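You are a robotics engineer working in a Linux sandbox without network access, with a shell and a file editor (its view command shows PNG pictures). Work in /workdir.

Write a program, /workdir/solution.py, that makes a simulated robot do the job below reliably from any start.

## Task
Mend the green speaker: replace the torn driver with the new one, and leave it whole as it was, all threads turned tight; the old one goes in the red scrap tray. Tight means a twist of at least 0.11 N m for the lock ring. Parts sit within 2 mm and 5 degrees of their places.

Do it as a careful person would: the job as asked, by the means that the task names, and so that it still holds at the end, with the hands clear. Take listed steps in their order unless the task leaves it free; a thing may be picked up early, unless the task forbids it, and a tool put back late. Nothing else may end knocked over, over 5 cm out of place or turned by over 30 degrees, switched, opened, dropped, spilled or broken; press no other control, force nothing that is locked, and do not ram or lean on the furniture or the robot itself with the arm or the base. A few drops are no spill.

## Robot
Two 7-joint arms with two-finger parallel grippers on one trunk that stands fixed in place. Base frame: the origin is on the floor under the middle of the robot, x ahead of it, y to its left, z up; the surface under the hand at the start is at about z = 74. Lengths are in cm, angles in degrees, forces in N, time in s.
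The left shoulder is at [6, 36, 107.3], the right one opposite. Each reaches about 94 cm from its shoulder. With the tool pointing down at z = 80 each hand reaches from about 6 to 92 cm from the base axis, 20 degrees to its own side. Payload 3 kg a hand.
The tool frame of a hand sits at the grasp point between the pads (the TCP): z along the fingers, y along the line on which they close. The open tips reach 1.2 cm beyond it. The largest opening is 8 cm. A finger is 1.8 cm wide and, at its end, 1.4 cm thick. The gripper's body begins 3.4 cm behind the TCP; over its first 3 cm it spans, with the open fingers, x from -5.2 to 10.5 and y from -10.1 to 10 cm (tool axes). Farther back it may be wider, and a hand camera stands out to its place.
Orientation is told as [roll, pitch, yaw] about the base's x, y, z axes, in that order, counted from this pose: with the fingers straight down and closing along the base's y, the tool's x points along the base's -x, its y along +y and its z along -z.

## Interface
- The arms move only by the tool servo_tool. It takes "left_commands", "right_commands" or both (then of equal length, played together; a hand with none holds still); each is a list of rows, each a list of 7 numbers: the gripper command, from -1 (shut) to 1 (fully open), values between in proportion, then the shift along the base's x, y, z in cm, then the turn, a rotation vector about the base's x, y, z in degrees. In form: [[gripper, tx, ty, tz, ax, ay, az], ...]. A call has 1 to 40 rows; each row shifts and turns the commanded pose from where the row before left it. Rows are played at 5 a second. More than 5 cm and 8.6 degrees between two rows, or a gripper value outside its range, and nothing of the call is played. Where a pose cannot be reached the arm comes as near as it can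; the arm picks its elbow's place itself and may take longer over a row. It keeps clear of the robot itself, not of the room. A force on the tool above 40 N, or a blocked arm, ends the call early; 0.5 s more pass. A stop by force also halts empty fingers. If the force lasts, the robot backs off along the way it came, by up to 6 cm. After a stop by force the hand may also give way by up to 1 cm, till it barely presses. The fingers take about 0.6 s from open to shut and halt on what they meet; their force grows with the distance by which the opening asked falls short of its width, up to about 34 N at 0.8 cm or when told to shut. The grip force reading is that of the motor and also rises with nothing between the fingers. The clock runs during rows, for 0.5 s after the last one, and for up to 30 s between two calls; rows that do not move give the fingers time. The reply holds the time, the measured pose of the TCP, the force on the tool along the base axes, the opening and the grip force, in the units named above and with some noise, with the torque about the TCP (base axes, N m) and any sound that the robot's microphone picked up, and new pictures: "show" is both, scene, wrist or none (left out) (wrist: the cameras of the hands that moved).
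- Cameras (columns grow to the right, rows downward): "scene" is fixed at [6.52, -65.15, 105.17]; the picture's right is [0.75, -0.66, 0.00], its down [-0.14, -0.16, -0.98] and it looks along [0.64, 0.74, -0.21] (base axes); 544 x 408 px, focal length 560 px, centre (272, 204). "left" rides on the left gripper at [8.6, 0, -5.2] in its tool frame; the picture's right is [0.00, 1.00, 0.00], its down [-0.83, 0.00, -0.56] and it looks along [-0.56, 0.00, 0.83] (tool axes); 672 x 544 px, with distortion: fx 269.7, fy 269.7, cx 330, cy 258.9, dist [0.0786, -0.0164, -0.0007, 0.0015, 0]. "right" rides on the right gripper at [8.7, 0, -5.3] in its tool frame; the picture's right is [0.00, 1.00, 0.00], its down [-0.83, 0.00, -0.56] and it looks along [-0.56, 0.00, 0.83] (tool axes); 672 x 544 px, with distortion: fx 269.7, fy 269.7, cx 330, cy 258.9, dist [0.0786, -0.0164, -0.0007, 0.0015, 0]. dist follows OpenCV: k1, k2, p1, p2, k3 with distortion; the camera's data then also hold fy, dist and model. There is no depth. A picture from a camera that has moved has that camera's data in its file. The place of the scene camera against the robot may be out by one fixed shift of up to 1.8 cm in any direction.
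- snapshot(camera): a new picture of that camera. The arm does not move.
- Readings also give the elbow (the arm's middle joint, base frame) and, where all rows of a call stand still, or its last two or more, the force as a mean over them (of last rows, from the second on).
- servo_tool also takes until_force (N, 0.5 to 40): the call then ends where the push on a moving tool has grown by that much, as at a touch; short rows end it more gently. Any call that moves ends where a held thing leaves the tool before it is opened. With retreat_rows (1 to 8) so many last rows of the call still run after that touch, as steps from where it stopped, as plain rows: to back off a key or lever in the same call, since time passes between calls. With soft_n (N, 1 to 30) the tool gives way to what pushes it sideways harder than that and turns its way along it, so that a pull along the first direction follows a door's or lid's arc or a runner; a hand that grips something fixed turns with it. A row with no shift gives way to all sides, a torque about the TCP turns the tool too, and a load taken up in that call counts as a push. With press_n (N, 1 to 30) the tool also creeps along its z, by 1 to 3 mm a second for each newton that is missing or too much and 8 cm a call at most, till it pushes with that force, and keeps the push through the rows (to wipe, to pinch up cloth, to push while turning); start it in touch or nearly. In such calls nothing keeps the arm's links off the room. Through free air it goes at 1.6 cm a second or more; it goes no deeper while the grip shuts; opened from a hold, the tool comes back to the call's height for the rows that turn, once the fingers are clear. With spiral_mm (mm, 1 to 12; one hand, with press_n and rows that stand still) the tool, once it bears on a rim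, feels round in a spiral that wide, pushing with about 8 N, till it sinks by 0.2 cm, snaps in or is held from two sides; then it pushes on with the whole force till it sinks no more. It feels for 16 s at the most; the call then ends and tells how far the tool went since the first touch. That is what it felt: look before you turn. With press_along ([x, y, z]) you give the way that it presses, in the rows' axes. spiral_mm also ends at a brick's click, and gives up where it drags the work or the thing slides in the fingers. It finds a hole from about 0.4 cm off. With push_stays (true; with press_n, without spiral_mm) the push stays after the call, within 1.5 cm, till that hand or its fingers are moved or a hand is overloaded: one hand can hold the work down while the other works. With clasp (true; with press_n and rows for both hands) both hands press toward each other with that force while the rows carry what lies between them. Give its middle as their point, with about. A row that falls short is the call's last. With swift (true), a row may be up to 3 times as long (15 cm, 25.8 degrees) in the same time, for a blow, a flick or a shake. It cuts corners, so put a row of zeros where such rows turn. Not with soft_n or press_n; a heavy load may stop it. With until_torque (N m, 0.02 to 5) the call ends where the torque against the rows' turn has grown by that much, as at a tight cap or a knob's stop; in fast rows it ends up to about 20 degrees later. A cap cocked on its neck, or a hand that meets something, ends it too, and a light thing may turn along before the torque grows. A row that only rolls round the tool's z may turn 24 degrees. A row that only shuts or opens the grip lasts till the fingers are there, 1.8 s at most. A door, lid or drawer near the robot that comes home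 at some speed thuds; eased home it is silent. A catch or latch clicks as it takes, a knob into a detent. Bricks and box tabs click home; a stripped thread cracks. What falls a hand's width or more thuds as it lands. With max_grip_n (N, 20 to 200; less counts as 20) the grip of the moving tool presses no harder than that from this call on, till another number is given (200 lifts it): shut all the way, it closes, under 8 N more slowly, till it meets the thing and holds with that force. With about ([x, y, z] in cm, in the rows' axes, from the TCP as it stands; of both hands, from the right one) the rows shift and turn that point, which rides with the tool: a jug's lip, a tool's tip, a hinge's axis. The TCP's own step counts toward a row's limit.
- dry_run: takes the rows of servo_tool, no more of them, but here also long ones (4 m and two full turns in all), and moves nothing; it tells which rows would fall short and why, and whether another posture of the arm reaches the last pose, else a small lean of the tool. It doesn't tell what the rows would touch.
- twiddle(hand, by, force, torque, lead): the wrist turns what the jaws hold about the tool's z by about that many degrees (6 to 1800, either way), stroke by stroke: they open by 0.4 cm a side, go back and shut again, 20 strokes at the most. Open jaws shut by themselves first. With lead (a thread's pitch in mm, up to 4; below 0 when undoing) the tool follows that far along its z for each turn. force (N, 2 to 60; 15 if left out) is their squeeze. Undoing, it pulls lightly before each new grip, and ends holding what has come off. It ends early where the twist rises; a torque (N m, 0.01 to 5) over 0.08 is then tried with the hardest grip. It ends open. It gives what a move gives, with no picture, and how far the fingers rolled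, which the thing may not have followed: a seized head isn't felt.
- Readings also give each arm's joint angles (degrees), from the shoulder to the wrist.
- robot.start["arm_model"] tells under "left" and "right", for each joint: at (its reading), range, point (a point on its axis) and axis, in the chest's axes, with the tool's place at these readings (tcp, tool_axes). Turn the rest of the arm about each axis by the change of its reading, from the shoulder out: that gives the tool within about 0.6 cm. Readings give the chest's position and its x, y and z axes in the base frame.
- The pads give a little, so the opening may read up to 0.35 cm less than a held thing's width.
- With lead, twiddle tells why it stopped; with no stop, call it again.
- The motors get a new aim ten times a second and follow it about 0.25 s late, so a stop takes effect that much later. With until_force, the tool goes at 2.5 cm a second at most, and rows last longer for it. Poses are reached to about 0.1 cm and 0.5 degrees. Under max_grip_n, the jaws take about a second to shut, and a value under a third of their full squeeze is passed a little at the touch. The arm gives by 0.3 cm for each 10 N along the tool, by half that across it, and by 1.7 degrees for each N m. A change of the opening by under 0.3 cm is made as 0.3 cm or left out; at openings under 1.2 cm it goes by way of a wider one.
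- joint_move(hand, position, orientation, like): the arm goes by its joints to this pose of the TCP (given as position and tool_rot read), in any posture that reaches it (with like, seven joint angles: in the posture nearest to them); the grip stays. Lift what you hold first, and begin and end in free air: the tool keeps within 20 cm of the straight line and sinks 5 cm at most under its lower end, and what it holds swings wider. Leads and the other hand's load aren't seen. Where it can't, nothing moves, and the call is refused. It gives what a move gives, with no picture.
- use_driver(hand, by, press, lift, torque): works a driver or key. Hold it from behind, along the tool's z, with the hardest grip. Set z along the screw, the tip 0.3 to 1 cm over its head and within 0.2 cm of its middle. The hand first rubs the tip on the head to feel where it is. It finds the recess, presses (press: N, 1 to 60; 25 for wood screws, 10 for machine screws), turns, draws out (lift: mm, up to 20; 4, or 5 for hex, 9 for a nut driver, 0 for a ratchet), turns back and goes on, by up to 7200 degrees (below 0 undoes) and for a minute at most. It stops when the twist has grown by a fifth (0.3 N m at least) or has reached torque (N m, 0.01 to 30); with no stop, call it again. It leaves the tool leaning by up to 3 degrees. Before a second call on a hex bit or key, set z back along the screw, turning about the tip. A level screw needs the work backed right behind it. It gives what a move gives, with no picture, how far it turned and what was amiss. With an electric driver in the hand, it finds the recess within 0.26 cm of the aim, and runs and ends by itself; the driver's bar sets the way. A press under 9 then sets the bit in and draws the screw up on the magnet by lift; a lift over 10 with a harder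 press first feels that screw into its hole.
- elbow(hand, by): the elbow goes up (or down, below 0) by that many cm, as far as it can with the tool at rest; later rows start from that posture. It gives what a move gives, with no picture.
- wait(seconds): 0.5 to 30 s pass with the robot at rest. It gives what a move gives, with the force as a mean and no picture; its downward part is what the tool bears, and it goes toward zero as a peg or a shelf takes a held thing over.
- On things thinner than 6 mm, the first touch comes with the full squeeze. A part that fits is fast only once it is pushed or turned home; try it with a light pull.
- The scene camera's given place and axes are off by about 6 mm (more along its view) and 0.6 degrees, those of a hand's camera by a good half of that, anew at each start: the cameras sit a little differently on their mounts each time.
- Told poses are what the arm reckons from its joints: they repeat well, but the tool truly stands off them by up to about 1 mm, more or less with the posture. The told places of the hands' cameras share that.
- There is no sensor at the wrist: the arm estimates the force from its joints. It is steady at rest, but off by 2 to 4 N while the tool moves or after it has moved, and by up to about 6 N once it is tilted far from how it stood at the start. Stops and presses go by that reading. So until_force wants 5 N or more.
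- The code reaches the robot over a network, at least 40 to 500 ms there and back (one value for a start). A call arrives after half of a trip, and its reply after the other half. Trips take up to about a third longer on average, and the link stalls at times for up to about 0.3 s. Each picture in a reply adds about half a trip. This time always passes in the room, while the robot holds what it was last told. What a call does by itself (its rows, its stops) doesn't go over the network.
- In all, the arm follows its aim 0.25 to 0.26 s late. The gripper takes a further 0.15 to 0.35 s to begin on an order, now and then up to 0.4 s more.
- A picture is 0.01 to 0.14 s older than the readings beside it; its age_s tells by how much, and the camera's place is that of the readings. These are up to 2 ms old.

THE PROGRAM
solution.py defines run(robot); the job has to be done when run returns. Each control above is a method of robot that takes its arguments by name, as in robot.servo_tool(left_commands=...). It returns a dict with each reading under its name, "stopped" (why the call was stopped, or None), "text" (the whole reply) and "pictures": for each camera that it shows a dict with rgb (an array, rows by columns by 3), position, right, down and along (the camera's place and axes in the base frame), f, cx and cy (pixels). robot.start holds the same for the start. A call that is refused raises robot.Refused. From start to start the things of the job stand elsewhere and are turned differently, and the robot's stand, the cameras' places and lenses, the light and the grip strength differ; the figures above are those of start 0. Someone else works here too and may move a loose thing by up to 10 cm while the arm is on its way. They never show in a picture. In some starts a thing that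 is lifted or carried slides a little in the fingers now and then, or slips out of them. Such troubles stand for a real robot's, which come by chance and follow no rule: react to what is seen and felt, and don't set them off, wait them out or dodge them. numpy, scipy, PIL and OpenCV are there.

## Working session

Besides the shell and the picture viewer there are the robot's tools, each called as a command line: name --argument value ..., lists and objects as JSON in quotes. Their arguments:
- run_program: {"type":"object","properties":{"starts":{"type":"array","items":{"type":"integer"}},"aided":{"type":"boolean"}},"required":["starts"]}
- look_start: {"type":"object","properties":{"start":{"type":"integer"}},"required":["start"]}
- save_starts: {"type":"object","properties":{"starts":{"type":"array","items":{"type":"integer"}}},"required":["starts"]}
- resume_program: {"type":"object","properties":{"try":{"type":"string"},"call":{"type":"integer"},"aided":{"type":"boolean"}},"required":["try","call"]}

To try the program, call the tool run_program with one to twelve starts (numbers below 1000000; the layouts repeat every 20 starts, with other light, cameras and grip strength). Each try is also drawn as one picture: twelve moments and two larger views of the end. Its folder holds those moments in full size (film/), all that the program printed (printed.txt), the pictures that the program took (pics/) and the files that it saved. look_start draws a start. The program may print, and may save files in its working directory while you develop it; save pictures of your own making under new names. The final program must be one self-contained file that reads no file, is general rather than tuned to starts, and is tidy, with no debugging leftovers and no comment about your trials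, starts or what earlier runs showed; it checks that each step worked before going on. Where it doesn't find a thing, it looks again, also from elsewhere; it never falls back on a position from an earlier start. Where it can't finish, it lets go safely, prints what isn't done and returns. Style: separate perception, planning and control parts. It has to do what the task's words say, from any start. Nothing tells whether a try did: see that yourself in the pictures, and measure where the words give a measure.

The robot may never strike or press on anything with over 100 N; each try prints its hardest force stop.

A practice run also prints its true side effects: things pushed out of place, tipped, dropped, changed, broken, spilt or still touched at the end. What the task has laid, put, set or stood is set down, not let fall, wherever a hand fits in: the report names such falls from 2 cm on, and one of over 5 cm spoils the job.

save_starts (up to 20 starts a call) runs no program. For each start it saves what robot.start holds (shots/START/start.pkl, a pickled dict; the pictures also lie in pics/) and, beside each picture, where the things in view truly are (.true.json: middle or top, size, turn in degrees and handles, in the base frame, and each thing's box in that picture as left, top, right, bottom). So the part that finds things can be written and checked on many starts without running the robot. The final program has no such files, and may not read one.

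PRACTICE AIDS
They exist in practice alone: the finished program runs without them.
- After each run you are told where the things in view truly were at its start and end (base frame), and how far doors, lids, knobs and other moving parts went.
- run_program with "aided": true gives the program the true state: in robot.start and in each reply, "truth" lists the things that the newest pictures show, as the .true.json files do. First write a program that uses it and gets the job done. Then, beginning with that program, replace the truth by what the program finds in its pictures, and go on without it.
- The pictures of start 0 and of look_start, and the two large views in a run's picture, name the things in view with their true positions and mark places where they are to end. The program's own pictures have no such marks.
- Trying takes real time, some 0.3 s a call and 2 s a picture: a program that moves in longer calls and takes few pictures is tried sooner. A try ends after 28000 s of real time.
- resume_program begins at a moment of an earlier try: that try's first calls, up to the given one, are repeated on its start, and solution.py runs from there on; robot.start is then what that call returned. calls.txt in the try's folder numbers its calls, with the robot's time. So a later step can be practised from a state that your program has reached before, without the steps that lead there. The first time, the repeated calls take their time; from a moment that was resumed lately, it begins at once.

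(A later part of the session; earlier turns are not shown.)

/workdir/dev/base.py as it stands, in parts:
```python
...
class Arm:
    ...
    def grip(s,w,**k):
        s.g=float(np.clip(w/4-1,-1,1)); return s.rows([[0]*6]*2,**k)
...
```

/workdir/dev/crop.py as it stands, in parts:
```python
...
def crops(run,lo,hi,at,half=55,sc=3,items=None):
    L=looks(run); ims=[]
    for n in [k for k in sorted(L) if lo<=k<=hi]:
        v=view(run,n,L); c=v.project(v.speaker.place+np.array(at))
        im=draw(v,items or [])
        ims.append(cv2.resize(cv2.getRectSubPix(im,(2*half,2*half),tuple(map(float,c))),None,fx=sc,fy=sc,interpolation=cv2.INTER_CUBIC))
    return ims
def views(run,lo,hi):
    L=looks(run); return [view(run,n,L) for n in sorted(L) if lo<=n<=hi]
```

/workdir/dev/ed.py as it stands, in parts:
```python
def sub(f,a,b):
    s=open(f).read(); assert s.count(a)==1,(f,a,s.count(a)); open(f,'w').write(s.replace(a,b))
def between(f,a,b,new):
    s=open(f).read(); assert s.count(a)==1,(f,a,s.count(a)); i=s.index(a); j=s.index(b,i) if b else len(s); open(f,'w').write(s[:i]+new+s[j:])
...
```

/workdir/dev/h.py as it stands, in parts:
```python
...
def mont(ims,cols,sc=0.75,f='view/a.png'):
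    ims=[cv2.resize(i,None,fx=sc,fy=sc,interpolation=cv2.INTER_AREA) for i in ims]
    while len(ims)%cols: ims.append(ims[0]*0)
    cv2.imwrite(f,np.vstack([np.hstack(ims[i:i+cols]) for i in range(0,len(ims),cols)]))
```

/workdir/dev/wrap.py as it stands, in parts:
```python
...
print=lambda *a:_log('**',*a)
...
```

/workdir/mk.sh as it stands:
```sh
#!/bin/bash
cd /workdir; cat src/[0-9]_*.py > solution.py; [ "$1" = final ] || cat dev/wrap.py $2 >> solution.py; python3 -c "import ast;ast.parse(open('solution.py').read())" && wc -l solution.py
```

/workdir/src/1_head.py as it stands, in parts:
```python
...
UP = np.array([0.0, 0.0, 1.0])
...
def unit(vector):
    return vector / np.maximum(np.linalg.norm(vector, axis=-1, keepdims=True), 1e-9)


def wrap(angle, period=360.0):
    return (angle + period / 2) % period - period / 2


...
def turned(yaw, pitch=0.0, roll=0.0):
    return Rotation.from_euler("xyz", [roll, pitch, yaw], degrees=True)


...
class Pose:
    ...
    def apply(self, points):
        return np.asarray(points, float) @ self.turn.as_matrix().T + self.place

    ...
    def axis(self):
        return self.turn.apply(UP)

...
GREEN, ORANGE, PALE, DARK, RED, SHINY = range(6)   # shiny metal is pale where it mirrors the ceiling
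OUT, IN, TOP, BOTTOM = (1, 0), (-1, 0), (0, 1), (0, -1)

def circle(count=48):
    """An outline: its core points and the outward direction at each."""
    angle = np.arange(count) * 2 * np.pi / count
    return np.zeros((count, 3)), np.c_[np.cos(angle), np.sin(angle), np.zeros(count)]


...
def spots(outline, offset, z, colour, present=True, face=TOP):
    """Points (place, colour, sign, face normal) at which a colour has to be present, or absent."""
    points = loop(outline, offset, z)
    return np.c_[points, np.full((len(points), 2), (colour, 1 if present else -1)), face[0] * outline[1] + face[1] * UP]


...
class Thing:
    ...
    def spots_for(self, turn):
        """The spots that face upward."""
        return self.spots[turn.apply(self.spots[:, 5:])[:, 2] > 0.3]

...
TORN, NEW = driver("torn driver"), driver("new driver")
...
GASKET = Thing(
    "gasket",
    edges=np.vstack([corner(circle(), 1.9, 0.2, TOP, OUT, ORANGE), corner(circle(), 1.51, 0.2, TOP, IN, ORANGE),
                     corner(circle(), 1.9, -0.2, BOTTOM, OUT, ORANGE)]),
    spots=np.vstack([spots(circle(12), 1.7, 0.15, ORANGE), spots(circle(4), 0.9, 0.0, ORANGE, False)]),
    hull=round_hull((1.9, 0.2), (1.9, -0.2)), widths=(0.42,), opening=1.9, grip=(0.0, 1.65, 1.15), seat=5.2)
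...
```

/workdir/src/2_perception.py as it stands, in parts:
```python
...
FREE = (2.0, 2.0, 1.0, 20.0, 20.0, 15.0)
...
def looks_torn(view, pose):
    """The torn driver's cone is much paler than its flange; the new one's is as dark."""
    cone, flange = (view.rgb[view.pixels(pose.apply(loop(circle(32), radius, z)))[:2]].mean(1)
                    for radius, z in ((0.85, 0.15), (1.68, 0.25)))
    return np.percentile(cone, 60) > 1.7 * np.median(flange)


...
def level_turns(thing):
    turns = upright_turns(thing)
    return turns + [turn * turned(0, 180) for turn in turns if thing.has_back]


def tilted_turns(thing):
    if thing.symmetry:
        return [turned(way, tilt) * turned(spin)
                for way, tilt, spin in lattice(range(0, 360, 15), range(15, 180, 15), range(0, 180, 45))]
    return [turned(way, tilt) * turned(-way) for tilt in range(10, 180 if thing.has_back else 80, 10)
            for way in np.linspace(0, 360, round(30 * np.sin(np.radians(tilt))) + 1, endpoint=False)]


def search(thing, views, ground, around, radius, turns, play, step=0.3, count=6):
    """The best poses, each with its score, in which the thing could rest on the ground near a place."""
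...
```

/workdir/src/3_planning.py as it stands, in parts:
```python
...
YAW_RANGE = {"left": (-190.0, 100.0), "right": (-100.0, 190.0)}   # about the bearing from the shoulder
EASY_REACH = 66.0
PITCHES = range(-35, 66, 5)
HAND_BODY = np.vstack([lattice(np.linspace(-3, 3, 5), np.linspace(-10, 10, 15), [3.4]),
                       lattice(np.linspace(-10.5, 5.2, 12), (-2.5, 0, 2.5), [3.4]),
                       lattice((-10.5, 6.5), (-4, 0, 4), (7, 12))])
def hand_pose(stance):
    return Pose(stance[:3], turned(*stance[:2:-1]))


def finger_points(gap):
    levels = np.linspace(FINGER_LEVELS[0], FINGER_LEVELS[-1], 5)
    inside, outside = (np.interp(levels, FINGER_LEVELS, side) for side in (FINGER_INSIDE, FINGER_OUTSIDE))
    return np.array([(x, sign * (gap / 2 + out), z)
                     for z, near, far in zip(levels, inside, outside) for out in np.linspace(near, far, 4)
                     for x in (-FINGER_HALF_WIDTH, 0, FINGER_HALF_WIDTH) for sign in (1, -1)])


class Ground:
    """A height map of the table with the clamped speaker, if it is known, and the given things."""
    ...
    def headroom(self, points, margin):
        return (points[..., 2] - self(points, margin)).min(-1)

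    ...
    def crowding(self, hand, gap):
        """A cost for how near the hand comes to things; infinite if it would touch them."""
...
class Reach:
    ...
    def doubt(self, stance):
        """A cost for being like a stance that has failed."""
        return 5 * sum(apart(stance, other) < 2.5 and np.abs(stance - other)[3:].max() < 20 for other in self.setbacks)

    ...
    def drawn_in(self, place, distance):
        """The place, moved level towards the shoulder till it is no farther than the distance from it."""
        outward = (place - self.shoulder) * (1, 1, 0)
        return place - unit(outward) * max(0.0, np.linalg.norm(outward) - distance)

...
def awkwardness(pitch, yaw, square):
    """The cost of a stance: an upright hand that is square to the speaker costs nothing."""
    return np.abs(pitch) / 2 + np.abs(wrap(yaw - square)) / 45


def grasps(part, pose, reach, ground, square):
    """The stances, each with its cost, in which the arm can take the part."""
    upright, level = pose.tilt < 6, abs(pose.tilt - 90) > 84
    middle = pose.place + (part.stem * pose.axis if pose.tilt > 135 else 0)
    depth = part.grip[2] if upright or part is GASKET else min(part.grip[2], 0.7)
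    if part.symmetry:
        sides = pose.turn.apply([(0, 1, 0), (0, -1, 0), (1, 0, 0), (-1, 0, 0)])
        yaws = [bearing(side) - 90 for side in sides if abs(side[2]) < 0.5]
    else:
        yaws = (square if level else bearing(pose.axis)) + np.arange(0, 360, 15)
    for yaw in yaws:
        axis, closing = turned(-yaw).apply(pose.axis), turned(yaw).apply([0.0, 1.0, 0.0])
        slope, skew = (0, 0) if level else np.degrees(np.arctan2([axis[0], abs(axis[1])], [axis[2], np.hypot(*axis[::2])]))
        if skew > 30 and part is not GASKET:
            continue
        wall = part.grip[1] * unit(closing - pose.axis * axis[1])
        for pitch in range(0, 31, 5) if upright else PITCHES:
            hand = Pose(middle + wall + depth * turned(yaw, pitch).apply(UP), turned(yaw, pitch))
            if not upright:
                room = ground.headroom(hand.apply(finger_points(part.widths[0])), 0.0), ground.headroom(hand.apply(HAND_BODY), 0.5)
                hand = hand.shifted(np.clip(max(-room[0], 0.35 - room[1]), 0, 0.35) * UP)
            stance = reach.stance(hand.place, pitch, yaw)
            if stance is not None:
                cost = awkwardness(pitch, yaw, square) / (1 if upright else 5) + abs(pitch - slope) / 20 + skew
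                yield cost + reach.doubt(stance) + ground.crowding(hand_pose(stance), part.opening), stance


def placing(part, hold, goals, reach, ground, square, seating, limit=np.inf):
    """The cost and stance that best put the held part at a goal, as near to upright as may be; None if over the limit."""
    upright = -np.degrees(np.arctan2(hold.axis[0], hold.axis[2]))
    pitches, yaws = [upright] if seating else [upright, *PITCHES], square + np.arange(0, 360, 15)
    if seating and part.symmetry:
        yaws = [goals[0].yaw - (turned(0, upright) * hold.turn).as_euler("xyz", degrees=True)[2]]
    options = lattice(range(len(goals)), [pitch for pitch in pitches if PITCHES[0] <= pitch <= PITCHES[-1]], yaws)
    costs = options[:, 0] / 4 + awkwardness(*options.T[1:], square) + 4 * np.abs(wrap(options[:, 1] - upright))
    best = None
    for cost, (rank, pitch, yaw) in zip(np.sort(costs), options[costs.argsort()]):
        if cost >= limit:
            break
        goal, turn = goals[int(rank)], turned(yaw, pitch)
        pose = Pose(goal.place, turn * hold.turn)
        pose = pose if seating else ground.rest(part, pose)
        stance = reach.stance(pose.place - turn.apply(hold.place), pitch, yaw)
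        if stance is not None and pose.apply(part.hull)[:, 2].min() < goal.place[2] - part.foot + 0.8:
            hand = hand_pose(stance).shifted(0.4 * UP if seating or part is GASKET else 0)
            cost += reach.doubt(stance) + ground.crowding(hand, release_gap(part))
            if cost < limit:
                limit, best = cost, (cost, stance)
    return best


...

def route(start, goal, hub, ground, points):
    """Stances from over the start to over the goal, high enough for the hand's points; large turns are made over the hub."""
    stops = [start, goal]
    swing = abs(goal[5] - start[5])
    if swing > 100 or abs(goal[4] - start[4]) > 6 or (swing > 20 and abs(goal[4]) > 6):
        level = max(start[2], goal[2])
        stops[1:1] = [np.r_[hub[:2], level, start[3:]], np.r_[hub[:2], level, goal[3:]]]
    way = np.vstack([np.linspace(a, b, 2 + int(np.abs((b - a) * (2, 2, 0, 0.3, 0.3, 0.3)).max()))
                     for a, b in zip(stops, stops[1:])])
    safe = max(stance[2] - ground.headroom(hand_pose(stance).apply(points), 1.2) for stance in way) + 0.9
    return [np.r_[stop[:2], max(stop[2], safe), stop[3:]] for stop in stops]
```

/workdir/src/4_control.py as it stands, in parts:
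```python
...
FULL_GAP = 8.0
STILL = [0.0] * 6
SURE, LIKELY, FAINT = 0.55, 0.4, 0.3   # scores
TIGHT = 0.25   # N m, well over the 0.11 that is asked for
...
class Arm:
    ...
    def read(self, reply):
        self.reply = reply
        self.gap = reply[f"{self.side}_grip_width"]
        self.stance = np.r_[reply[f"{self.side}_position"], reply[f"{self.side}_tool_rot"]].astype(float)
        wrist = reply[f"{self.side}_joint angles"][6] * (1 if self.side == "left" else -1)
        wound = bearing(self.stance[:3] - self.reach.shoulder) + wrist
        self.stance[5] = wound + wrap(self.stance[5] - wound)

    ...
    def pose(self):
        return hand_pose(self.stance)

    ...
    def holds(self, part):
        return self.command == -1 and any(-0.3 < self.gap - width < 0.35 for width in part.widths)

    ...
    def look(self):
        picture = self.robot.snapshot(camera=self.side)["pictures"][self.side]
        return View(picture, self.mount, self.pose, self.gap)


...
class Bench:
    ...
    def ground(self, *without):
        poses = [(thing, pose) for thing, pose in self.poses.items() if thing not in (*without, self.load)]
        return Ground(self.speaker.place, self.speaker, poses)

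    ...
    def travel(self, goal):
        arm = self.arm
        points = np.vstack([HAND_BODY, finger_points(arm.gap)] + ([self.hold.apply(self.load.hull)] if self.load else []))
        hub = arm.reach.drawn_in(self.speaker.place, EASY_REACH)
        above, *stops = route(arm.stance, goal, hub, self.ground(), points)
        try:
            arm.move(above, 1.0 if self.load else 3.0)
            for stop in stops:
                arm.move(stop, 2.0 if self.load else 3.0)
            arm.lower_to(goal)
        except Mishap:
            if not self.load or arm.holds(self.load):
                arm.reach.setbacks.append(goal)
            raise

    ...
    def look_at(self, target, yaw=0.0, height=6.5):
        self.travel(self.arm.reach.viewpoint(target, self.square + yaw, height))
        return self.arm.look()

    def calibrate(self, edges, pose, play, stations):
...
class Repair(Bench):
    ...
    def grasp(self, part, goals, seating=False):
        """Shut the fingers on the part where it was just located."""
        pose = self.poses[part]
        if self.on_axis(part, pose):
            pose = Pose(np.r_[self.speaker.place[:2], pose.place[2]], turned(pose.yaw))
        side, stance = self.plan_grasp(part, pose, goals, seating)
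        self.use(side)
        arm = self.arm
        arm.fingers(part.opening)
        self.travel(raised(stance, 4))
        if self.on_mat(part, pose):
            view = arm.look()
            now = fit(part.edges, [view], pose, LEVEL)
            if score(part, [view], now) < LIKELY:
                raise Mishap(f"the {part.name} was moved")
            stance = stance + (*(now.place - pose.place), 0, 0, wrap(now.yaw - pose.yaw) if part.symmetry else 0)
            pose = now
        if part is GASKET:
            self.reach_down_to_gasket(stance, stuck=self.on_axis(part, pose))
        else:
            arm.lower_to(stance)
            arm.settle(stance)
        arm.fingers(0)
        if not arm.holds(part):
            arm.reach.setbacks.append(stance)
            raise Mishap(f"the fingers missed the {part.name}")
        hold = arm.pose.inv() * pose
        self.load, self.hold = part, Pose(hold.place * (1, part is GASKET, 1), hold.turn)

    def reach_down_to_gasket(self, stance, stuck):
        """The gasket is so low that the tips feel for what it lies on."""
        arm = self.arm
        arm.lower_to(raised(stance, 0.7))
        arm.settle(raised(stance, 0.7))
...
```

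```bash
cd /workdir; cat dev/wrap.py; cat dev/drop.py; cat dev/sm.py; cat dev/ed.py; cat dev/v.py; ls dev runs | head -100
```

```text
# ---- development logging (not part of the final program)
import pickle as _pk, time as _time, traceback as _tb
_F=[None]; _T={}; _J=[None]; _LOOKS=[]; _N=[0]; _TM=[0.]
_NM={'grille':'green grille','lock ring':'lock ring','gasket':'orange gasket','torn driver':'torn driver','new driver':'new driver','scrap tray':'red scrap tray'}
def _log(*a):
    if _F[0] is None: _F[0]=open('log.txt','w')
    _F[0].write(f'{_TM[0]:.0f} #{_N[0]} '+' '.join(map(str,a))+'\n'); _F[0].flush()
print=lambda *a:_log('**',*a)
def _r(v,n=2): return '('+','.join(f'{x:.{n}f}' for x in v)+')'
def _S(): return _J[0].speaker.place if _J[0] and _J[0].speaker else np.zeros(3)
def _p(p): return 'None' if p is None else f'{_r(p.place-_S())} t{p.tilt:.0f} y{p.yaw:.0f}'
def _st(s): return f'{_r(s[:3]-_S())}{_r(s[3:],0)}'
def _tr(th):
    t=_T.get(_NM[th.name])
    return f" | true {_r(np.array(t['centre'])-_T.get('S',0),1)} t{t['tilt']:.0f}" if t else ''
class _Robot:
    def __init__(s,r): s._r=r
    def __getattr__(s,k):
        f=getattr(s._r,k)
        if k in('start','Refused'): return f
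        def g(**kw):
            _N[0]+=1; o=f(**kw); _TM[0]=o.get('time',_TM[0])
            for t in o.get('truth') or []:
                if t['name']=='leaflet' and 'leaflet' not in _T: __import__('json').dump(t,open('leaflet.json','w'))
                _T[t['name']]=t
                if t['name']=='green grille' and 'S' not in _T: _T['S']=np.r_[t['centre'][:2],74]
            if k!='snapshot':
                ex=[l[:150] for l in o['text'].split('\n') if not l.startswith(('left_','right_','time','chest','stops so','right joints','left joints')) and 'as much as was asked' not in l and 'force is a mean' not in l]
                if ex: _log('   ~',k[:7],ex,_r(o[_J[0].arm.side+'_force'],0))
            return o
        return g
def _hook(cls,name,fmt):
    f=getattr(cls,name)
    def g(self,*a,**k):
        r=f(self,*a,**k); m=fmt(self,r,*a,**k)
        if m: _log(m)
        return r
    setattr(cls,name,g)
def _look(s,v):
    _LOOKS.append(dict(n=_N[0],side=s.side,mount=s.mount,stance=s.stance.copy(),gap=s.gap,S=_J[0].speaker and (_S(),_J[0].square),poses={t.name:(p.place,p.turn.as_rotvec()) for t,p in _J[0].poses.items()},load=_J[0].load and _J[0].load.name,truth={k:t for k,t in _T.items() if k in _NM.values()})); _pk.dump(_LOOKS,open('looks.pkl','wb'))
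_hook(Arm,'look',_look)
_hook(Arm,'touch',lambda s,r,e,*a,**k:f'  touch {s.height-e:+.2f} F{_r(s.reply[s.side+"_force"],0)} {"" if s.reply["stopped"] else "NONE"}')
_hook(Arm,'twiddle',lambda s,r,**k:f'  twiddle {_st(s.stance)} gap {s.gap}')
_hook(Bench,'calibrate',lambda s,r,*a:f'calibrate {s.arm.side} {_r(r.place)} y{r.yaw:.1f} mount {_r(s.arm.mount)}')
_hook(Bench,'inspect',lambda s,r,th,pl:f'inspect {th.name} {_p(r)}'+(f' s{score(SEATED_DRIVER if th in DRIVERS and s.on_axis(th,r) else th,_V[-1:],r):.2f}' if r else '')+_tr(th))
_hook(Bench,'look_at_load',lambda s,r:f'  load {_p(r[1])} hold {_r(s.hold.place)} s{score(s.load,[r[0]],r[1]):.2f}'+_tr(s.load))
_hook(Repair,'grasp',lambda s,r,p,*a,**k:f'  grasp {p.name} {s.arm.side} {_st(s.arm.stance)} gap {s.arm.gap} hold {_r(s.hold.place)}')
_hook(Repair,'insert',lambda s,r,p:f'  inserted {_st(s.arm.stance)}')
_hook(Repair,'let_go',lambda s,r:f'  let go {_st(raised(s.arm.stance,-3))}')
_V=[]; _ST=[]
_hook(Arm,'play',lambda s,r,*a,**k:_ST.append(s.stance.copy()))
_hook(Arm,'look',lambda s,v:_V.__setitem__(slice(None),[v]))
def run(robot):
    _J[0]=job=Repair(_Robot(robot)); t=_time.process_time()
    try: job.run()
    except Exception: _log('CRASH',_tb.format_exc())
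    np.save('stances.npy',_ST); _log('cpu',round(_time.process_time()-t))

# ---- dev: test the recovery by letting parts go in mid-carry
import os as _os
_RNG=np.random.default_rng(int(_os.getcwd().split('start')[-1])); _DROP=[None]; _DONE=set()
_carry=Repair.carry
def _c(self,goals,seating,clearance):
    key=(self.load.name,seating)
    if key not in _DONE and _RNG.random()<_PDROP: _DROP[0]=_RNG.random()**1.3
    _DONE.add(key)
    try: return _carry(self,goals,seating,clearance)
    finally: _DROP[0]=None
Repair.carry=_c
_move=Arm.move
def _m(self,goal,step=3.0,**o):
    d=apart(goal,self.stance)
    if _DROP[0] is None or d<3: return _move(self,goal,step,**o)
    f=_DROP[0]; _DROP[0]=None; j=_J[0]
    towards=apart(goal[:3],j.speaker.place)<apart(self.stance[:3],j.speaker.place)
    at=f*min(d,11); at=d-at if towards else at
    n=max(1,int(d/step)); row=[*((goal-self.stance)[:3]/n),0,0,0]; k=int(at/d*n); g=min(1,2*(self.gap+0.9)/8-1)
    rows=[[-1,*row]]*max(k-2,0)+[[g,*row]]*min(3,n-max(k-2,0))+[[g,*STILL]]*3
    self.read(self.robot.servo_tool(**{self.side+'_commands':[[float(x) for x in r] for r in rows]})); self.command=g
    _log('** DROP',j.load.name,_st(self.stance)); raise Mishap('test drop')
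Arm.move=_m
_PDROP=0.6
import sys,glob,re
for r in sys.argv[1:]:
  for d in sorted(glob.glob(f'/workdir/runs/{int(r):03d}_start*'),key=lambda d:int(d.split('start')[1])):
    L=open(d+'/log.txt').read().split('\n'); out=[]
    for l in L:
        m=l.split(' ',2)
        if len(m)<3: continue
        t=m[2]
        if t.startswith('**') and 'Done' not in t and 'test drop' not in t: out.append(m[1]+' '+t[3:90].replace('; trying again',''))
        elif 'test drop' in t: pass
        elif 'CRASH' in t: out.append('CRASH '+L[-4][:100]+L[-3][:100])
        elif t.startswith('inspect') and ('None' in t or int(re.search(r'\) t(\d+)',t).group(1))>4): out.append(m[1]+' '+t[8:90])
        elif 'spiral' in t or 'first touch' in t: out.append(m[1]+' spiral')
        elif 'heard' in t and not re.search('heard: (pop|snap)\'',t): out.append(m[1]+' '+t.strip()[:70])
    tw=re.findall(r"rolled: (\d+)",'\n'.join(L))
    print(d.split('/')[-1],'DONE' if any('Done' in l for l in L) else 'FAIL',L[-2].split(' ')[0]+'s','tw',','.join(tw),'snap' if any('snap' in l for l in L) else 'NOSNAP','L' if any('calibrate left' in l for l in L) else '','; '.join(out))
def sub(f,a,b):
    s=open(f).read(); assert s.count(a)==1,(f,a,s.count(a)); open(f,'w').write(s.replace(a,b))
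def between(f,a,b,new):
    s=open(f).read(); assert s.count(a)==1,(f,a,s.count(a)); i=s.index(a); j=s.index(b,i) if b else len(s); open(f,'w').write(s[:i]+new+s[j:])
H,P,L,C=['/workdir/src/%s.py'%k for k in('1_head','2_perception','3_planning','4_control')]
exec(open('/workdir/dev/h.py').read())
ims=[]
for a in sys.argv[3:]:
    run,ns=a.split(':'); L=looks(run)
    for n in ns.split(','):
        k=max(k for k in L if k<=int(n)); v=view(run,k,L); im=np.ascontiguousarray(v.rgb[...,::-1]).astype(np.uint8); cv2.putText(im,f'{run} #{k} {v.l["side"]}',(5,22),0,0.8,(0,255,255),2); ims.append(im)
mont(ims,int(sys.argv[1]),float(sys.argv[2]))
dev:
a1.py
base.py
cal.pkl
col.py
core0.py
crop.py
drop.py
e1.py
e10.py
e11.py
e12.py
e13.py
e2.py
e3.py
e4.py
e5.py
e6.py
e7.py
e8.py
e9.py
ed.py
g1.py
g2.py
g3.py
g4.py
g5.py
gstat.py
h.py
lay.py
leaf.py
lib.py
mont.py
p
sm.py
t1.py
t2.py
t3.py
t4.py
t5.py
t6.py
t7.py
t8.py
v.py
wrap.py
x1.py

runs:
002_start0
003_start0
004_start0
005_start0
006_start0
007_start0
008_start0
009_start0
010_start0
011_start0
012_start0
013_start0
014_start0
015_start0
016_start0
017_start0
018_start0
019_start0
020_start0
021_start0
022_start0
023_start0
024_start0
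025_start0
026_start1
026_start2
026_start3
026_start4
027_start10
027_start11
027_start12
027_start13
027_start14
027_start5
027_start6
027_start7
027_start8
027_start9
028_start11
028_start5
028_start6
028_start7
028_start8
028_start9
029_start11
029_start12
029_start5
029_start7
029_start8
029_start9
030_start11
030_start5
```

```bash
cd /workdir; cp -r src src_041; cat > dev/x1.py <<'EOF'
exec(open('/workdir/dev/ed.py').read())
between(L,'def route(','    way = np.vstack','''def route(start, goal, reach, hub, ground, points):
    """Stances from over the start to over the goal, high enough for the hand's points.

    The hand swings round only while it is upright, and far round only over the hub.
    """
    stops = [start, goal]
    swing, level = abs(goal[5] - start[5]), max(start[2], goal[2])
    if swing > 20 or abs(goal[4] - start[4]) > 6:
        first, last = (np.r_[reach.drawn_in(end[:3], UPRIGHT_REACH)[:2], level, 0, 0, end[5]] if abs(end[4]) > 6 else end
                       for end in stops)
        over_hub = [np.r_[hub[:2], level, 0, 0, end[5]] for end in stops if swing > 100]
        stops = [start, first, *over_hub, last, goal]
''')
sub(L,'EASY_REACH = 66.0\n','EASY_REACH, UPRIGHT_REACH = 66.0, 74.0\n')
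sub(C,'route(arm.stance, goal, hub,','route(arm.stance, goal, arm.reach, hub,')
sub(L,'depth = part.grip[2] if upright or part is GASKET else min(part.grip[2], 0.7)\n','''depth = part.grip[2] if upright else min(part.grip[2], 0.7)
    fingers = np.vstack([finger_points(part.widths[0]), finger_points(part.opening)])
''')
between(L,'        if skew > 30 and part is not GASKET:','def placing','''        if part is GASKET:
            slope = skew = 0
        elif skew > 30:
            continue
        wall = part.grip[1] * unit(closing - pose.axis * axis[1])
        for pitch in range(0, 31, 5) if upright else PITCHES:
            hand = Pose(middle + wall + depth * turned(yaw, pitch).apply(UP), turned(yaw, pitch))
            short = -min(ground.headroom(hand.apply(fingers), 0.1), ground.headroom(hand.apply(HAND_BODY), 0.5) - 0.35)
            rise = 0 if upright else np.clip(short, 0, 0.35)
            stance = reach.stance(hand.place + rise * UP, pitch, yaw)
            if stance is not None:
                cost = awkwardness(pitch, yaw, square) / (1 if upright else 5) + abs(pitch - slope) / 20 + skew + 10 * rise
                yield cost + reach.doubt(stance) + ground.crowding(hand_pose(stance), part.opening), stance


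''')
sub(L,"    costs = options[:, 0] / 4 + awkwardness(*options.T[1:], square) + 4 * np.abs(wrap(options[:, 1] - upright))\n",
"""    askew = np.abs(wrap(options[:, 1] - upright)) * (0.2 if part is TORN else 4)
    costs = options[:, 0] / 4 + awkwardness(*options.T[1:], square) + askew
""")
sub(C,"        if part is GASKET:\n            self.reach_down_to_gasket","        if part is GASKET and pose.tilt < 6:\n            self.reach_down_to_gasket")
sub(C,"any(-0.3 < self.gap - width < 0.35 for width in part.widths)","any(-min(0.3, width / 2) < self.gap - width < 0.35 for width in part.widths)")
sub(H,"OUT, IN, TOP, BOTTOM = (1, 0), (-1, 0), (0, 1), (0, -1)","OUT, IN, TOP, BOTTOM, ANY = (1, 0), (-1, 0), (0, 1), (0, -1), (0, 0)")
sub(H,"spots(circle(12), 1.7, 0.15, ORANGE), spots(circle(4), 0.9, 0.0, ORANGE, False)]","spots(circle(12), 1.7, 0.1, ORANGE, face=ANY), spots(circle(4), 0.9, 0.0, ORANGE, False, ANY)]")
sub(H,"        return self.spots[turn.apply(self.spots[:, 5:])[:, 2] > 0.3]","        faces = self.spots[:, 5:]\n        return self.spots[(turn.apply(faces)[:, 2] > 0.3) | ~faces.any(1)]")
sub(P,"180 if thing.has_back else 80, 10","180 if thing.has_back else 91, 10")
sub(C,"self.square + yaw, height))\n        return self.arm.look()","self.square + yaw, height))\n        self.arm.fingers(FULL_GAP)\n        return self.arm.look()")
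EOF
python3 dev/x1.py; ./mk.sh dev; cat dev/h.py dev/crop.py; grep -h "grasp gasket" runs/03[45]*/log.txt | head -8; grep -n "inspect torn" runs/041_start105/log.txt
```

```text
1395 solution.py
import pickle,glob,time,sys,os
src=''.join(open(f).read() for f in sorted(glob.glob('/workdir/src/[0-9]_*.py')))
exec(compile(src,'sol','exec'))
np.set_printoptions(precision=2,suppress=True,linewidth=200)
D=sorted(glob.glob('runs/026_*')+glob.glob('runs/027_*'))
CAL=pickle.load(open('/workdir/dev/cal.pkl','rb'))
NAME={'green grille':GRILLE,'lock ring':RING,'orange gasket':GASKET,'torn driver':TORN,'new driver':NEW,'red scrap tray':TRAY}
def handpose(p):
    A=np.array([p['right'],p['down'],p['along']]); B=np.array([[0,1,0],[.83,0,.56],[.56,0,-.83]]); B=B/np.linalg.norm(B,axis=1)[:,None]
    R=Rotation.from_matrix(A.T@B); return Pose(np.array(p['position'])-R.apply(CAMERA),R)
def gapof(n):
    if any(k in n for k in('held','lift','carry','set_')): return 6.58 if 'grille' in n else 4.5 if 'ring' in n else .42 if 'gasket' in n else 3.7
    if 'peel' in n: return .42
    if 'gasket' in n: return 1.9
    return 8 if ('cal' in n or 'ov' in n[:5] and 'over' not in n or 'grille' in n or 'end' in n) else 6.2 if 'ring' in n or 'tight' in n else 5.4 if 'torn' in n or 'seated' in n else 6.5
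def loadf(f,mount=None):
    o=pickle.load(open(f,'rb')); hand,p=list(o['pictures'].items())[0]; d=os.path.dirname(f)
    x,S=CAL[d] if d in CAL else (np.zeros(12),np.zeros(3))
    v=View(p,x[4:10] if mount is None else mount,handpose(p),gapof(os.path.basename(f))); v.side=hand
    T={}
    for t in o['truth']:
        if t['name'] in NAME:
            th=NAME[t['name']]; c=np.array(t['centre'])+(x[:3]-S)
            if th in (TORN,NEW): c[2]+=0.83
            if th is GRILLE and t['tilt']==0: c[2]=t['foot_top_z'][0]+1.15+(x[2]-S[2])
            T[th]=(Pose(c,turned(t['yaw']+90)),t['tilt'])
    return v,T
def load(d,n,mount=None):
    f=sorted(glob.glob(f'{d}/*_{n}.pkl'))
    return loadf(f[0],mount) if f else (None,None)
def draw(v,items,f=None):
    im=np.ascontiguousarray(v.rgb[...,::-1]).astype(np.uint8)
    for th,pose in items:
        i,n,t,o,s=v.match_edges(th.edges,pose,3); P=v.project(pose.apply(th.edges[i,:3]))
        for q,ok in zip(P,(abs(o)<1.2)&(s>EDGE_STEP)): cv2.circle(im,tuple(np.round(q).astype(int)),1,(0,255,255) if ok else (255,0,255),-1)
    if f: cv2.imwrite(f,im)
    return im
import json
BY={t.name:t for t in NAME.values()}
def looks(run):
    L=pickle.load(open(f'/workdir/runs/{run}/looks.pkl','rb')); return {l['n']:l for l in L}
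def view(run,n,L=None):
    L=L or looks(run); l=L[n]; F=sorted(glob.glob(f'/workdir/runs/{run}/pics/*.png'),key=lambda f:int(os.path.basename(f).split('_')[0])); f=F[len(F)-len(L)+sorted(L).index(n)]
    p=json.load(open(f[:-4]+'.json')); p['rgb']=cv2.imread(f)[...,::-1]
    v=View(p,l['mount'],hand_pose(l['stance']),l['gap']); v.l=l; v.poses={BY[k]:Pose(a,Rotation.from_rotvec(b)) for k,(a,b) in l['poses'].items()}
    v.speaker=l['S'] and Pose(l['S'][0],turned(l['S'][1])); return v
def mont(ims,cols,sc=0.75,f='view/a.png'):
    ims=[cv2.resize(i,None,fx=sc,fy=sc,interpolation=cv2.INTER_AREA) for i in ims]
    while len(ims)%cols: ims.append(ims[0]*0)
    cv2.imwrite(f,np.vstack([np.hstack(ims[i:i+cols]) for i in range(0,len(ims),cols)]))
exec(open('/workdir/dev/h.py').read())
def crops(run,lo,hi,at,half=55,sc=3,items=None):
    L=looks(run); ims=[]
    for n in [k for k in sorted(L) if lo<=k<=hi]:
        v=view(run,n,L); c=v.project(v.speaker.place+np.array(at))
        im=draw(v,items or [])
        ims.append(cv2.resize(cv2.getRectSubPix(im,(2*half,2*half),tuple(map(float,c))),None,fx=sc,fy=sc,interpolation=cv2.INTER_CUBIC))
    return ims
def views(run,lo,hi):
    L=looks(run); return [view(run,n,L) for n in sorted(L) if lo<=n<=hi]
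185 #74   grasp gasket right (0.02,1.67,6.50)(-0,-0,0) gap 0.46 hold (-0.03,-1.67,-1.28)
309 #153   grasp gasket right (-3.97,-12.60,1.36)(0,-0,31) gap 0.46 hold (-0.03,-1.64,-1.16)
193 #76   grasp gasket right (-0.00,1.65,6.35)(-0,0,1) gap 0.44 hold (-0.01,-1.64,-1.15)
332 #158   grasp gasket right (-8.88,10.75,1.23)(-0,0,1) gap 0.42 hold (-0.03,-1.71,-1.04)
359 #175   grasp gasket right (-2.85,14.78,1.12)(0,0,0) gap 0.46 hold (0.02,-1.66,-0.92)
390 #196   grasp gasket right (-2.94,14.66,1.23)(0,0,0) gap 0.46 hold (0.04,-1.63,-1.02)
416 #213   grasp gasket right (-2.92,14.65,1.22)(0,-0,0) gap 0.46 hold (-0.03,-1.68,-1.02)
447 #234   grasp gasket right (-2.90,14.76,1.22)(-0,0,0) gap 0.46 hold (-0.02,-1.68,-1.03)
52:677 #334 inspect torn driver (0.04,-0.03,4.75) t1 y0 s0.80 | true (0.0,0.0,3.9) t0
56:714 #356 inspect torn driver (0.66,9.76,1.86) t67 y20 s0.63 | true (1.3,9.5,1.5) t67
59:776 #384 inspect torn driver None | true (2.5,8.5,1.5) t67
60:811 #397 inspect torn driver None | true (2.5,8.5,1.5) t67
61:839 #407 inspect torn driver None | true (2.5,8.5,1.5) t67
```

```bash
cd /workdir; cat > dev/x1.py <<'EOF'
exec(open('/workdir/dev/crop.py').read())
V=views('041_start105',385,397); print([v.l['n'] for v in V]); V=V[-3:]
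v=V[0]; g=Ground(v.speaker.place,v.speaker,[(t,p) for t,p in v.poses.items() if t is not TORN])
print({t.name:(p.place-v.speaker.place,round(p.yaw)) for t,p in v.poses.items()})
print(v.l['truth']['red scrap tray'])
r=search(TORN,V,g,v.speaker.place+(2.5,8.5,0),7,level_turns(TORN)+tilted_turns(TORN),FREE,count=10)
for s,p in r[:5]: print(round(s,2),p.place-v.speaker.place,round(p.tilt),[round(unit(w.origin-p.place)@p.axis,2) for w in V],[looks_torn(w,p) for w in V])
ims=crops('041_start105',V[0].l['n'],397,(2.5,8.5,1.5),70,3,[(TORN,r[0][1])])
V=views('041_start102',0,9999); print([v.l['n'] for v in V][-14:])
import re
print(''.join(l for l in open('runs/041_start102/log.txt') if 'inspect gasket' in l))
mont(ims,3,1)
EOF
python3 dev/x1.py
```

```text
[386, 388, 390, 393, 397]
{'torn driver': (array([0.66, 9.76, 1.86]), 20), 'gasket': (array([-9.62,  9.18,  0.2 ]), -4), 'lock ring': (array([ -8.93, -10.98,   0.8 ]), 4), 'grille': (array([-10.01,   0.09,   1.15]), 0), 'scrap tray': (array([ 8.01, 17.01,  1.5 ]), 0), 'new driver': (array([  1.55, -15.93,   2.13]), 0)}
{'name': 'red scrap tray', 'centre': [69.3, 8.8, 75.5], 'size': [13.0, 10.0, 3.0], 'yaw': -77.0, 'tilt': 0, 'foot_top_z': [74.0, 77.0]}
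0.0 [4.5  3.6  2.89] 90 [np.float64(-0.17), np.float64(-0.32), np.float64(-0.49)] [np.False_, np.False_, np.False_]
0.0 [5.7  1.5  1.91] 100 [np.float64(-0.04), np.float64(-0.17), np.float64(-0.41)] [np.False_, np.True_, np.False_]
0.0 [5.4  4.2  2.48] 100 [np.float64(-0.01), np.float64(-0.15), np.float64(-0.36)] [np.False_, np.False_, np.False_]
0.0 [5.4  2.7  2.82] 80 [np.float64(0.1), np.float64(-0.07), np.float64(-0.24)] [np.False_, np.False_, np.False_]
0.0 [5.1  3.6  2.89] 80 [np.float64(-0.56), np.float64(-0.48), np.float64(-0.24)] [np.False_, np.False_, np.False_]
[121, 142, 144, 147, 149, 160, 165, 167, 171, 173, 175, 177, 179, 181]
341 #147 inspect gasket (-0.00,-0.02,5.22) t0 y0 s1.00 | true (0.0,0.0,5.2) t0
379 #171 inspect gasket None | true (-3.3,1.4,2.8) t74
```

View /workdir/view/a.png

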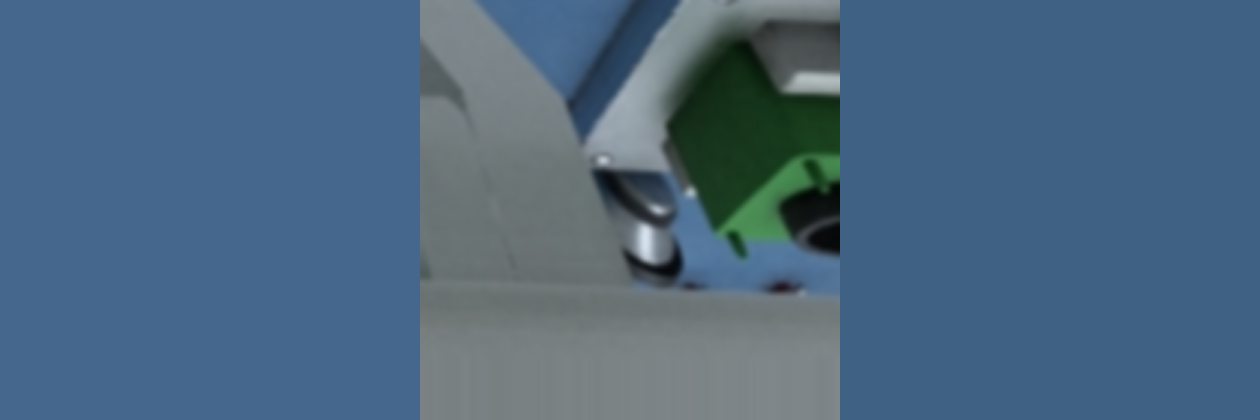

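```bash
cd /workdir; cat > dev/x1.py <<'EOF'
exec(open('/workdir/dev/crop.py').read())
V=views('041_start105',360,384); print([v.l['n'] for v in V]); V=V[-3:]
v=V[0]; g=Ground(v.speaker.place,v.speaker,[(t,p) for t,p in v.poses.items() if t is not TORN])
print({t.name:(p.place-v.speaker.place,round(p.yaw)) for t,p in v.poses.items()})
r=search(TORN,V,g,v.speaker.place+(0.66,9.76,0),7,level_turns(TORN)+tilted_turns(TORN),FREE,count=10)
for s,p in r[:5]: print(round(s,2),p.place-v.speaker.place,round(p.tilt),[float(round(unit(w.origin-p.place)@p.axis,2)) for w in V],[bool(looks_torn(w,p)) for w in V])
ims=crops('041_start105',V[0].l['n'],384,(2.5,8.5,1.5),70,3,[(TORN,r[0][1])])
V=views('041_start102',160,171)[-3:]
v=V[0]; g=Ground(v.speaker.place,v.speaker,[(t,p) for t,p in v.poses.items() if t is not GASKET])
r=search(GASKET,V,g,v.poses[GASKET].place,7,level_turns(GASKET)+tilted_turns(GASKET),FREE,count=10)
for s,p in r[:3]: print(round(s,2),p.place-v.speaker.place,round(p.tilt))
ims+=crops('041_start102',V[0].l['n'],171,(-3.3,1.4,2.8),70,3,[(GASKET,r[0][1])])
mont(ims,3,0.8)
EOF
python3 dev/x1.py
```

```text
[361, 378, 380, 384]
{'torn driver': (array([0.66, 9.76, 1.86]), 20), 'gasket': (array([-9.62,  9.18,  0.2 ]), -4), 'lock ring': (array([ -8.93, -10.98,   0.8 ]), 4), 'grille': (array([-10.01,   0.09,   1.15]), 0), 'scrap tray': (array([ 8.01, 17.01,  1.5 ]), 0), 'new driver': (array([  1.55, -15.93,   2.13]), 0)}
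0.41 [2.73 9.22 1.88] 67 [0.12, -0.22, 0.67] [False, False, True]
0.28 [2.75 9.18 1.8 ] 79 [-0.15, -0.41, 0.44] [False, False, True]
0.21 [2.6  9.29 2.08] 62 [0.25, -0.15, 0.76] [False, False, True]
0.13 [2.32 8.54 1.95] 90 [0.04, 0.55, -0.52] [True, True, False]
0.11 [2.13 8.08 1.96] 66 [0.26, 0.82, -0.23] [True, True, False]
0.83 [-3.34  1.43  2.82] 74
0.83 [-3.34  1.43  2.82] 73
0.83 [-3.34  1.43  2.82] 73
```

View /workdir/view/a.png

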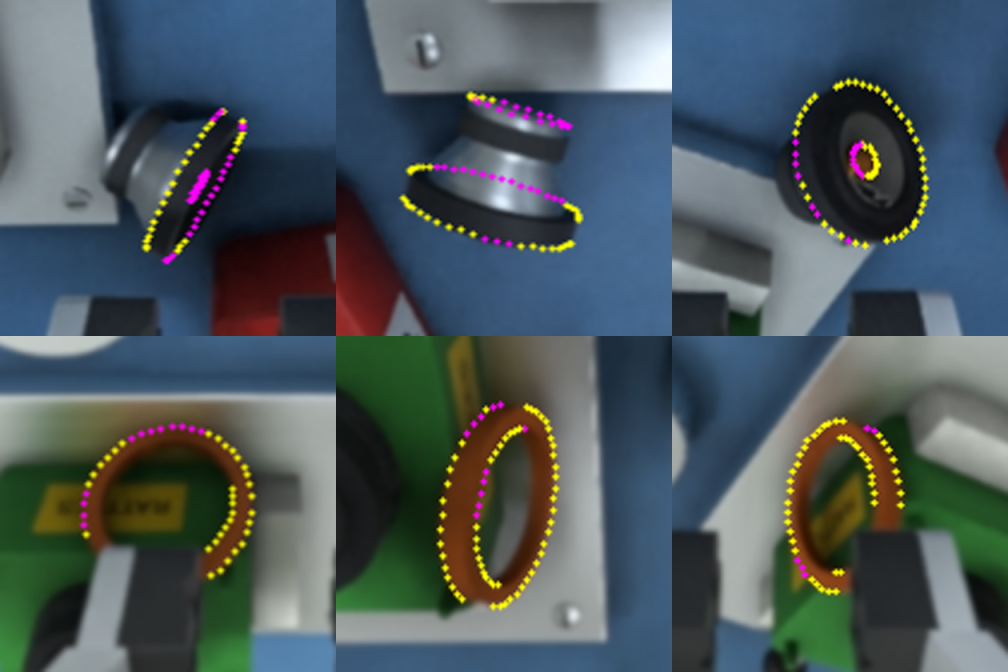

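```bash
cd /workdir; sed -i 's/^SURE, LIKELY, FAINT = 0.55, 0.4, 0.3 /SURE, LIKELY, FAINT = 0.55, 0.35, 0.3 /' src/4_control.py; ./mk.sh dev; cat dev/t7.py | head -40
```

```text
1395 solution.py
exec(open('/workdir/dev/h.py').read())
class Rb: start=pickle.load(open(sorted(glob.glob('/workdir/shots/0/start.pkl'))[0],'rb'))
def job(run='035_start12',n=125):
    v=view(run,max(k for k in looks(run) if k<=n)); j=Repair(Rb); j.speaker=v.speaker; j.poses=dict(v.poses)
    L=looks(run); k=[k for k in sorted(L) if k<=n+10 and L[k]['stance'][2]>95][-1]; j.bare=BareMat(view(run,k,L),j.speaker); return j
if __name__=='__main__':
  for run in ('035_start12','035_start4'):
    j=job(run); S=j.speaker.place
    for part,xy,tilt,way in [(NEW,(7.2,-2.9),180,0),(NEW,(-8,-8),180,0),(NEW,(-2,-14),67,0),(NEW,(-2,-14),67,90),(NEW,(-2,-14),67,180),(NEW,(8,-8),67,30),(RING,(-2,-14),180,0),(RING,(-2,-14),90,40),(RING,(0,.3),23,40),(NEW,(-2,-14),0,0),(GASKET,(0,1.8),33,90),(GRILLE,(-2,-14),0,0)]:
        old=j.poses[part]; g=j.ground(part); p=g.rest(part,Pose(S+(*xy,0),turned(way)*turned(0,tilt)*turned(-way))); j.poses[part]=p; t=time.time()
        goals=j.parking(part)
        try:
            side,st=j.plan_grasp(part,p,goals,False); hold=hand_pose(st).inv()*p; c,s2=placing(part,hold,goals,j.arms[side].reach,g,j.square,False)
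            print(part.name,xy,tilt,way,side,st-(*S,0,0,0),'->',s2-(*S,0,0,0),'tilt %.0f'%(hand_pose(s2)*hold).tilt,'%.1fs'%(time.time()-t))
        except Unfinished as e: print(part.name,xy,tilt,way,e)
        j.poses[part]=old
```

run_program --starts '[200,212]'

```text
start 200: the program ran to its end; ended at 667 s after 296 calls; force stops 0; side effects: none; picture: runs/042_start200/film.png
truly, at the start (base frame, cm): new driver middle [56.7, -23.8, 75.3], turned 48.0 degrees; green grille middle [64.5, -8.0, 79.0], turned -90.0 degrees; scrap top [72.5, 9.0, 74.4], turned -90.0 degrees; red plug middle [59.0, 16.0, 74.5], turned -180.0 degrees; red plug middle [63.0, 15.6, 74.5], turned -180.0 degrees; red plug middle [55.0, 15.2, 74.5], turned -180.0 degrees; red audio lead middle [59.0, 31.4, 74.2]; red audio lead middle [55.0, 30.6, 74.2]; red audio lead middle [63.0, 31.0, 74.2]; red scrap tray middle [72.5, 9.0, 75.5], turned -90.0 degrees; red plug middle [55.0, 46.0, 74.5], turned 0.0 degrees; red plug middle [63.0, 46.4, 74.5], turned 0.0 degrees; red plug middle [59.0, 46.8, 74.5], turned 0.0 degrees
truly, at the end (base frame, cm): lock ring middle [64.5, -8.0, 78.9], turned -28.0 degrees; green grille middle [64.5, -8.0, 79.0], turned -90.0 degrees; torn driver middle [72.8, 9.1, 75.7], turned -97.0 degrees; scrap top [72.5, 9.0, 74.4], turned -90.0 degrees; slim white plug middle [61.0, 51.8, 74.4], turned -180.0 degrees; red audio lead middle [55.0, 30.6, 74.2]; red audio lead middle [59.0, 31.4, 74.2]; red audio lead middle [63.0, 31.0, 74.2]

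start 212: the program ran to its end; ended at 651 s after 353 calls; force stops 0; side effects: none; picture: runs/042_start212/film.png
truly, at the start (base frame, cm): new driver middle [82.4, -11.8, 75.3], turned 5.0 degrees; green grille middle [74.5, -13.0, 79.0], turned -90.0 degrees; scrap top [82.5, 4.0, 74.4], turned -90.0 degrees; red plug middle [65.0, 10.2, 74.5], turned 180.0 degrees; red plug middle [69.0, 11.0, 74.5], turned 180.0 degrees; red audio lead middle [65.0, 25.6, 74.2]; red plug middle [73.0, 10.6, 74.5], turned 180.0 degrees; red audio lead middle [69.0, 26.4, 74.2]; red audio lead middle [73.0, 26.0, 74.2]
truly, at the end (base frame, cm): new driver middle [74.5, -13.0, 77.9], turned -143.0 degrees; green grille middle [74.5, -13.0, 79.0], turned -90.0 degrees; torn driver middle [82.0, 3.1, 75.7], turned -62.0 degrees; scrap top [82.5, 4.0, 74.4], turned -90.0 degrees; slim white plug middle [63.0, 47.0, 74.4], turned 180.0 degrees; red plug middle [65.0, 41.0, 74.5], turned 0.0 degrees; slim white plug middle [67.0, 46.4, 74.4], turned 180.0 degrees; red plug middle [69.0, 41.8, 74.5], turned 0.0 degrees
```

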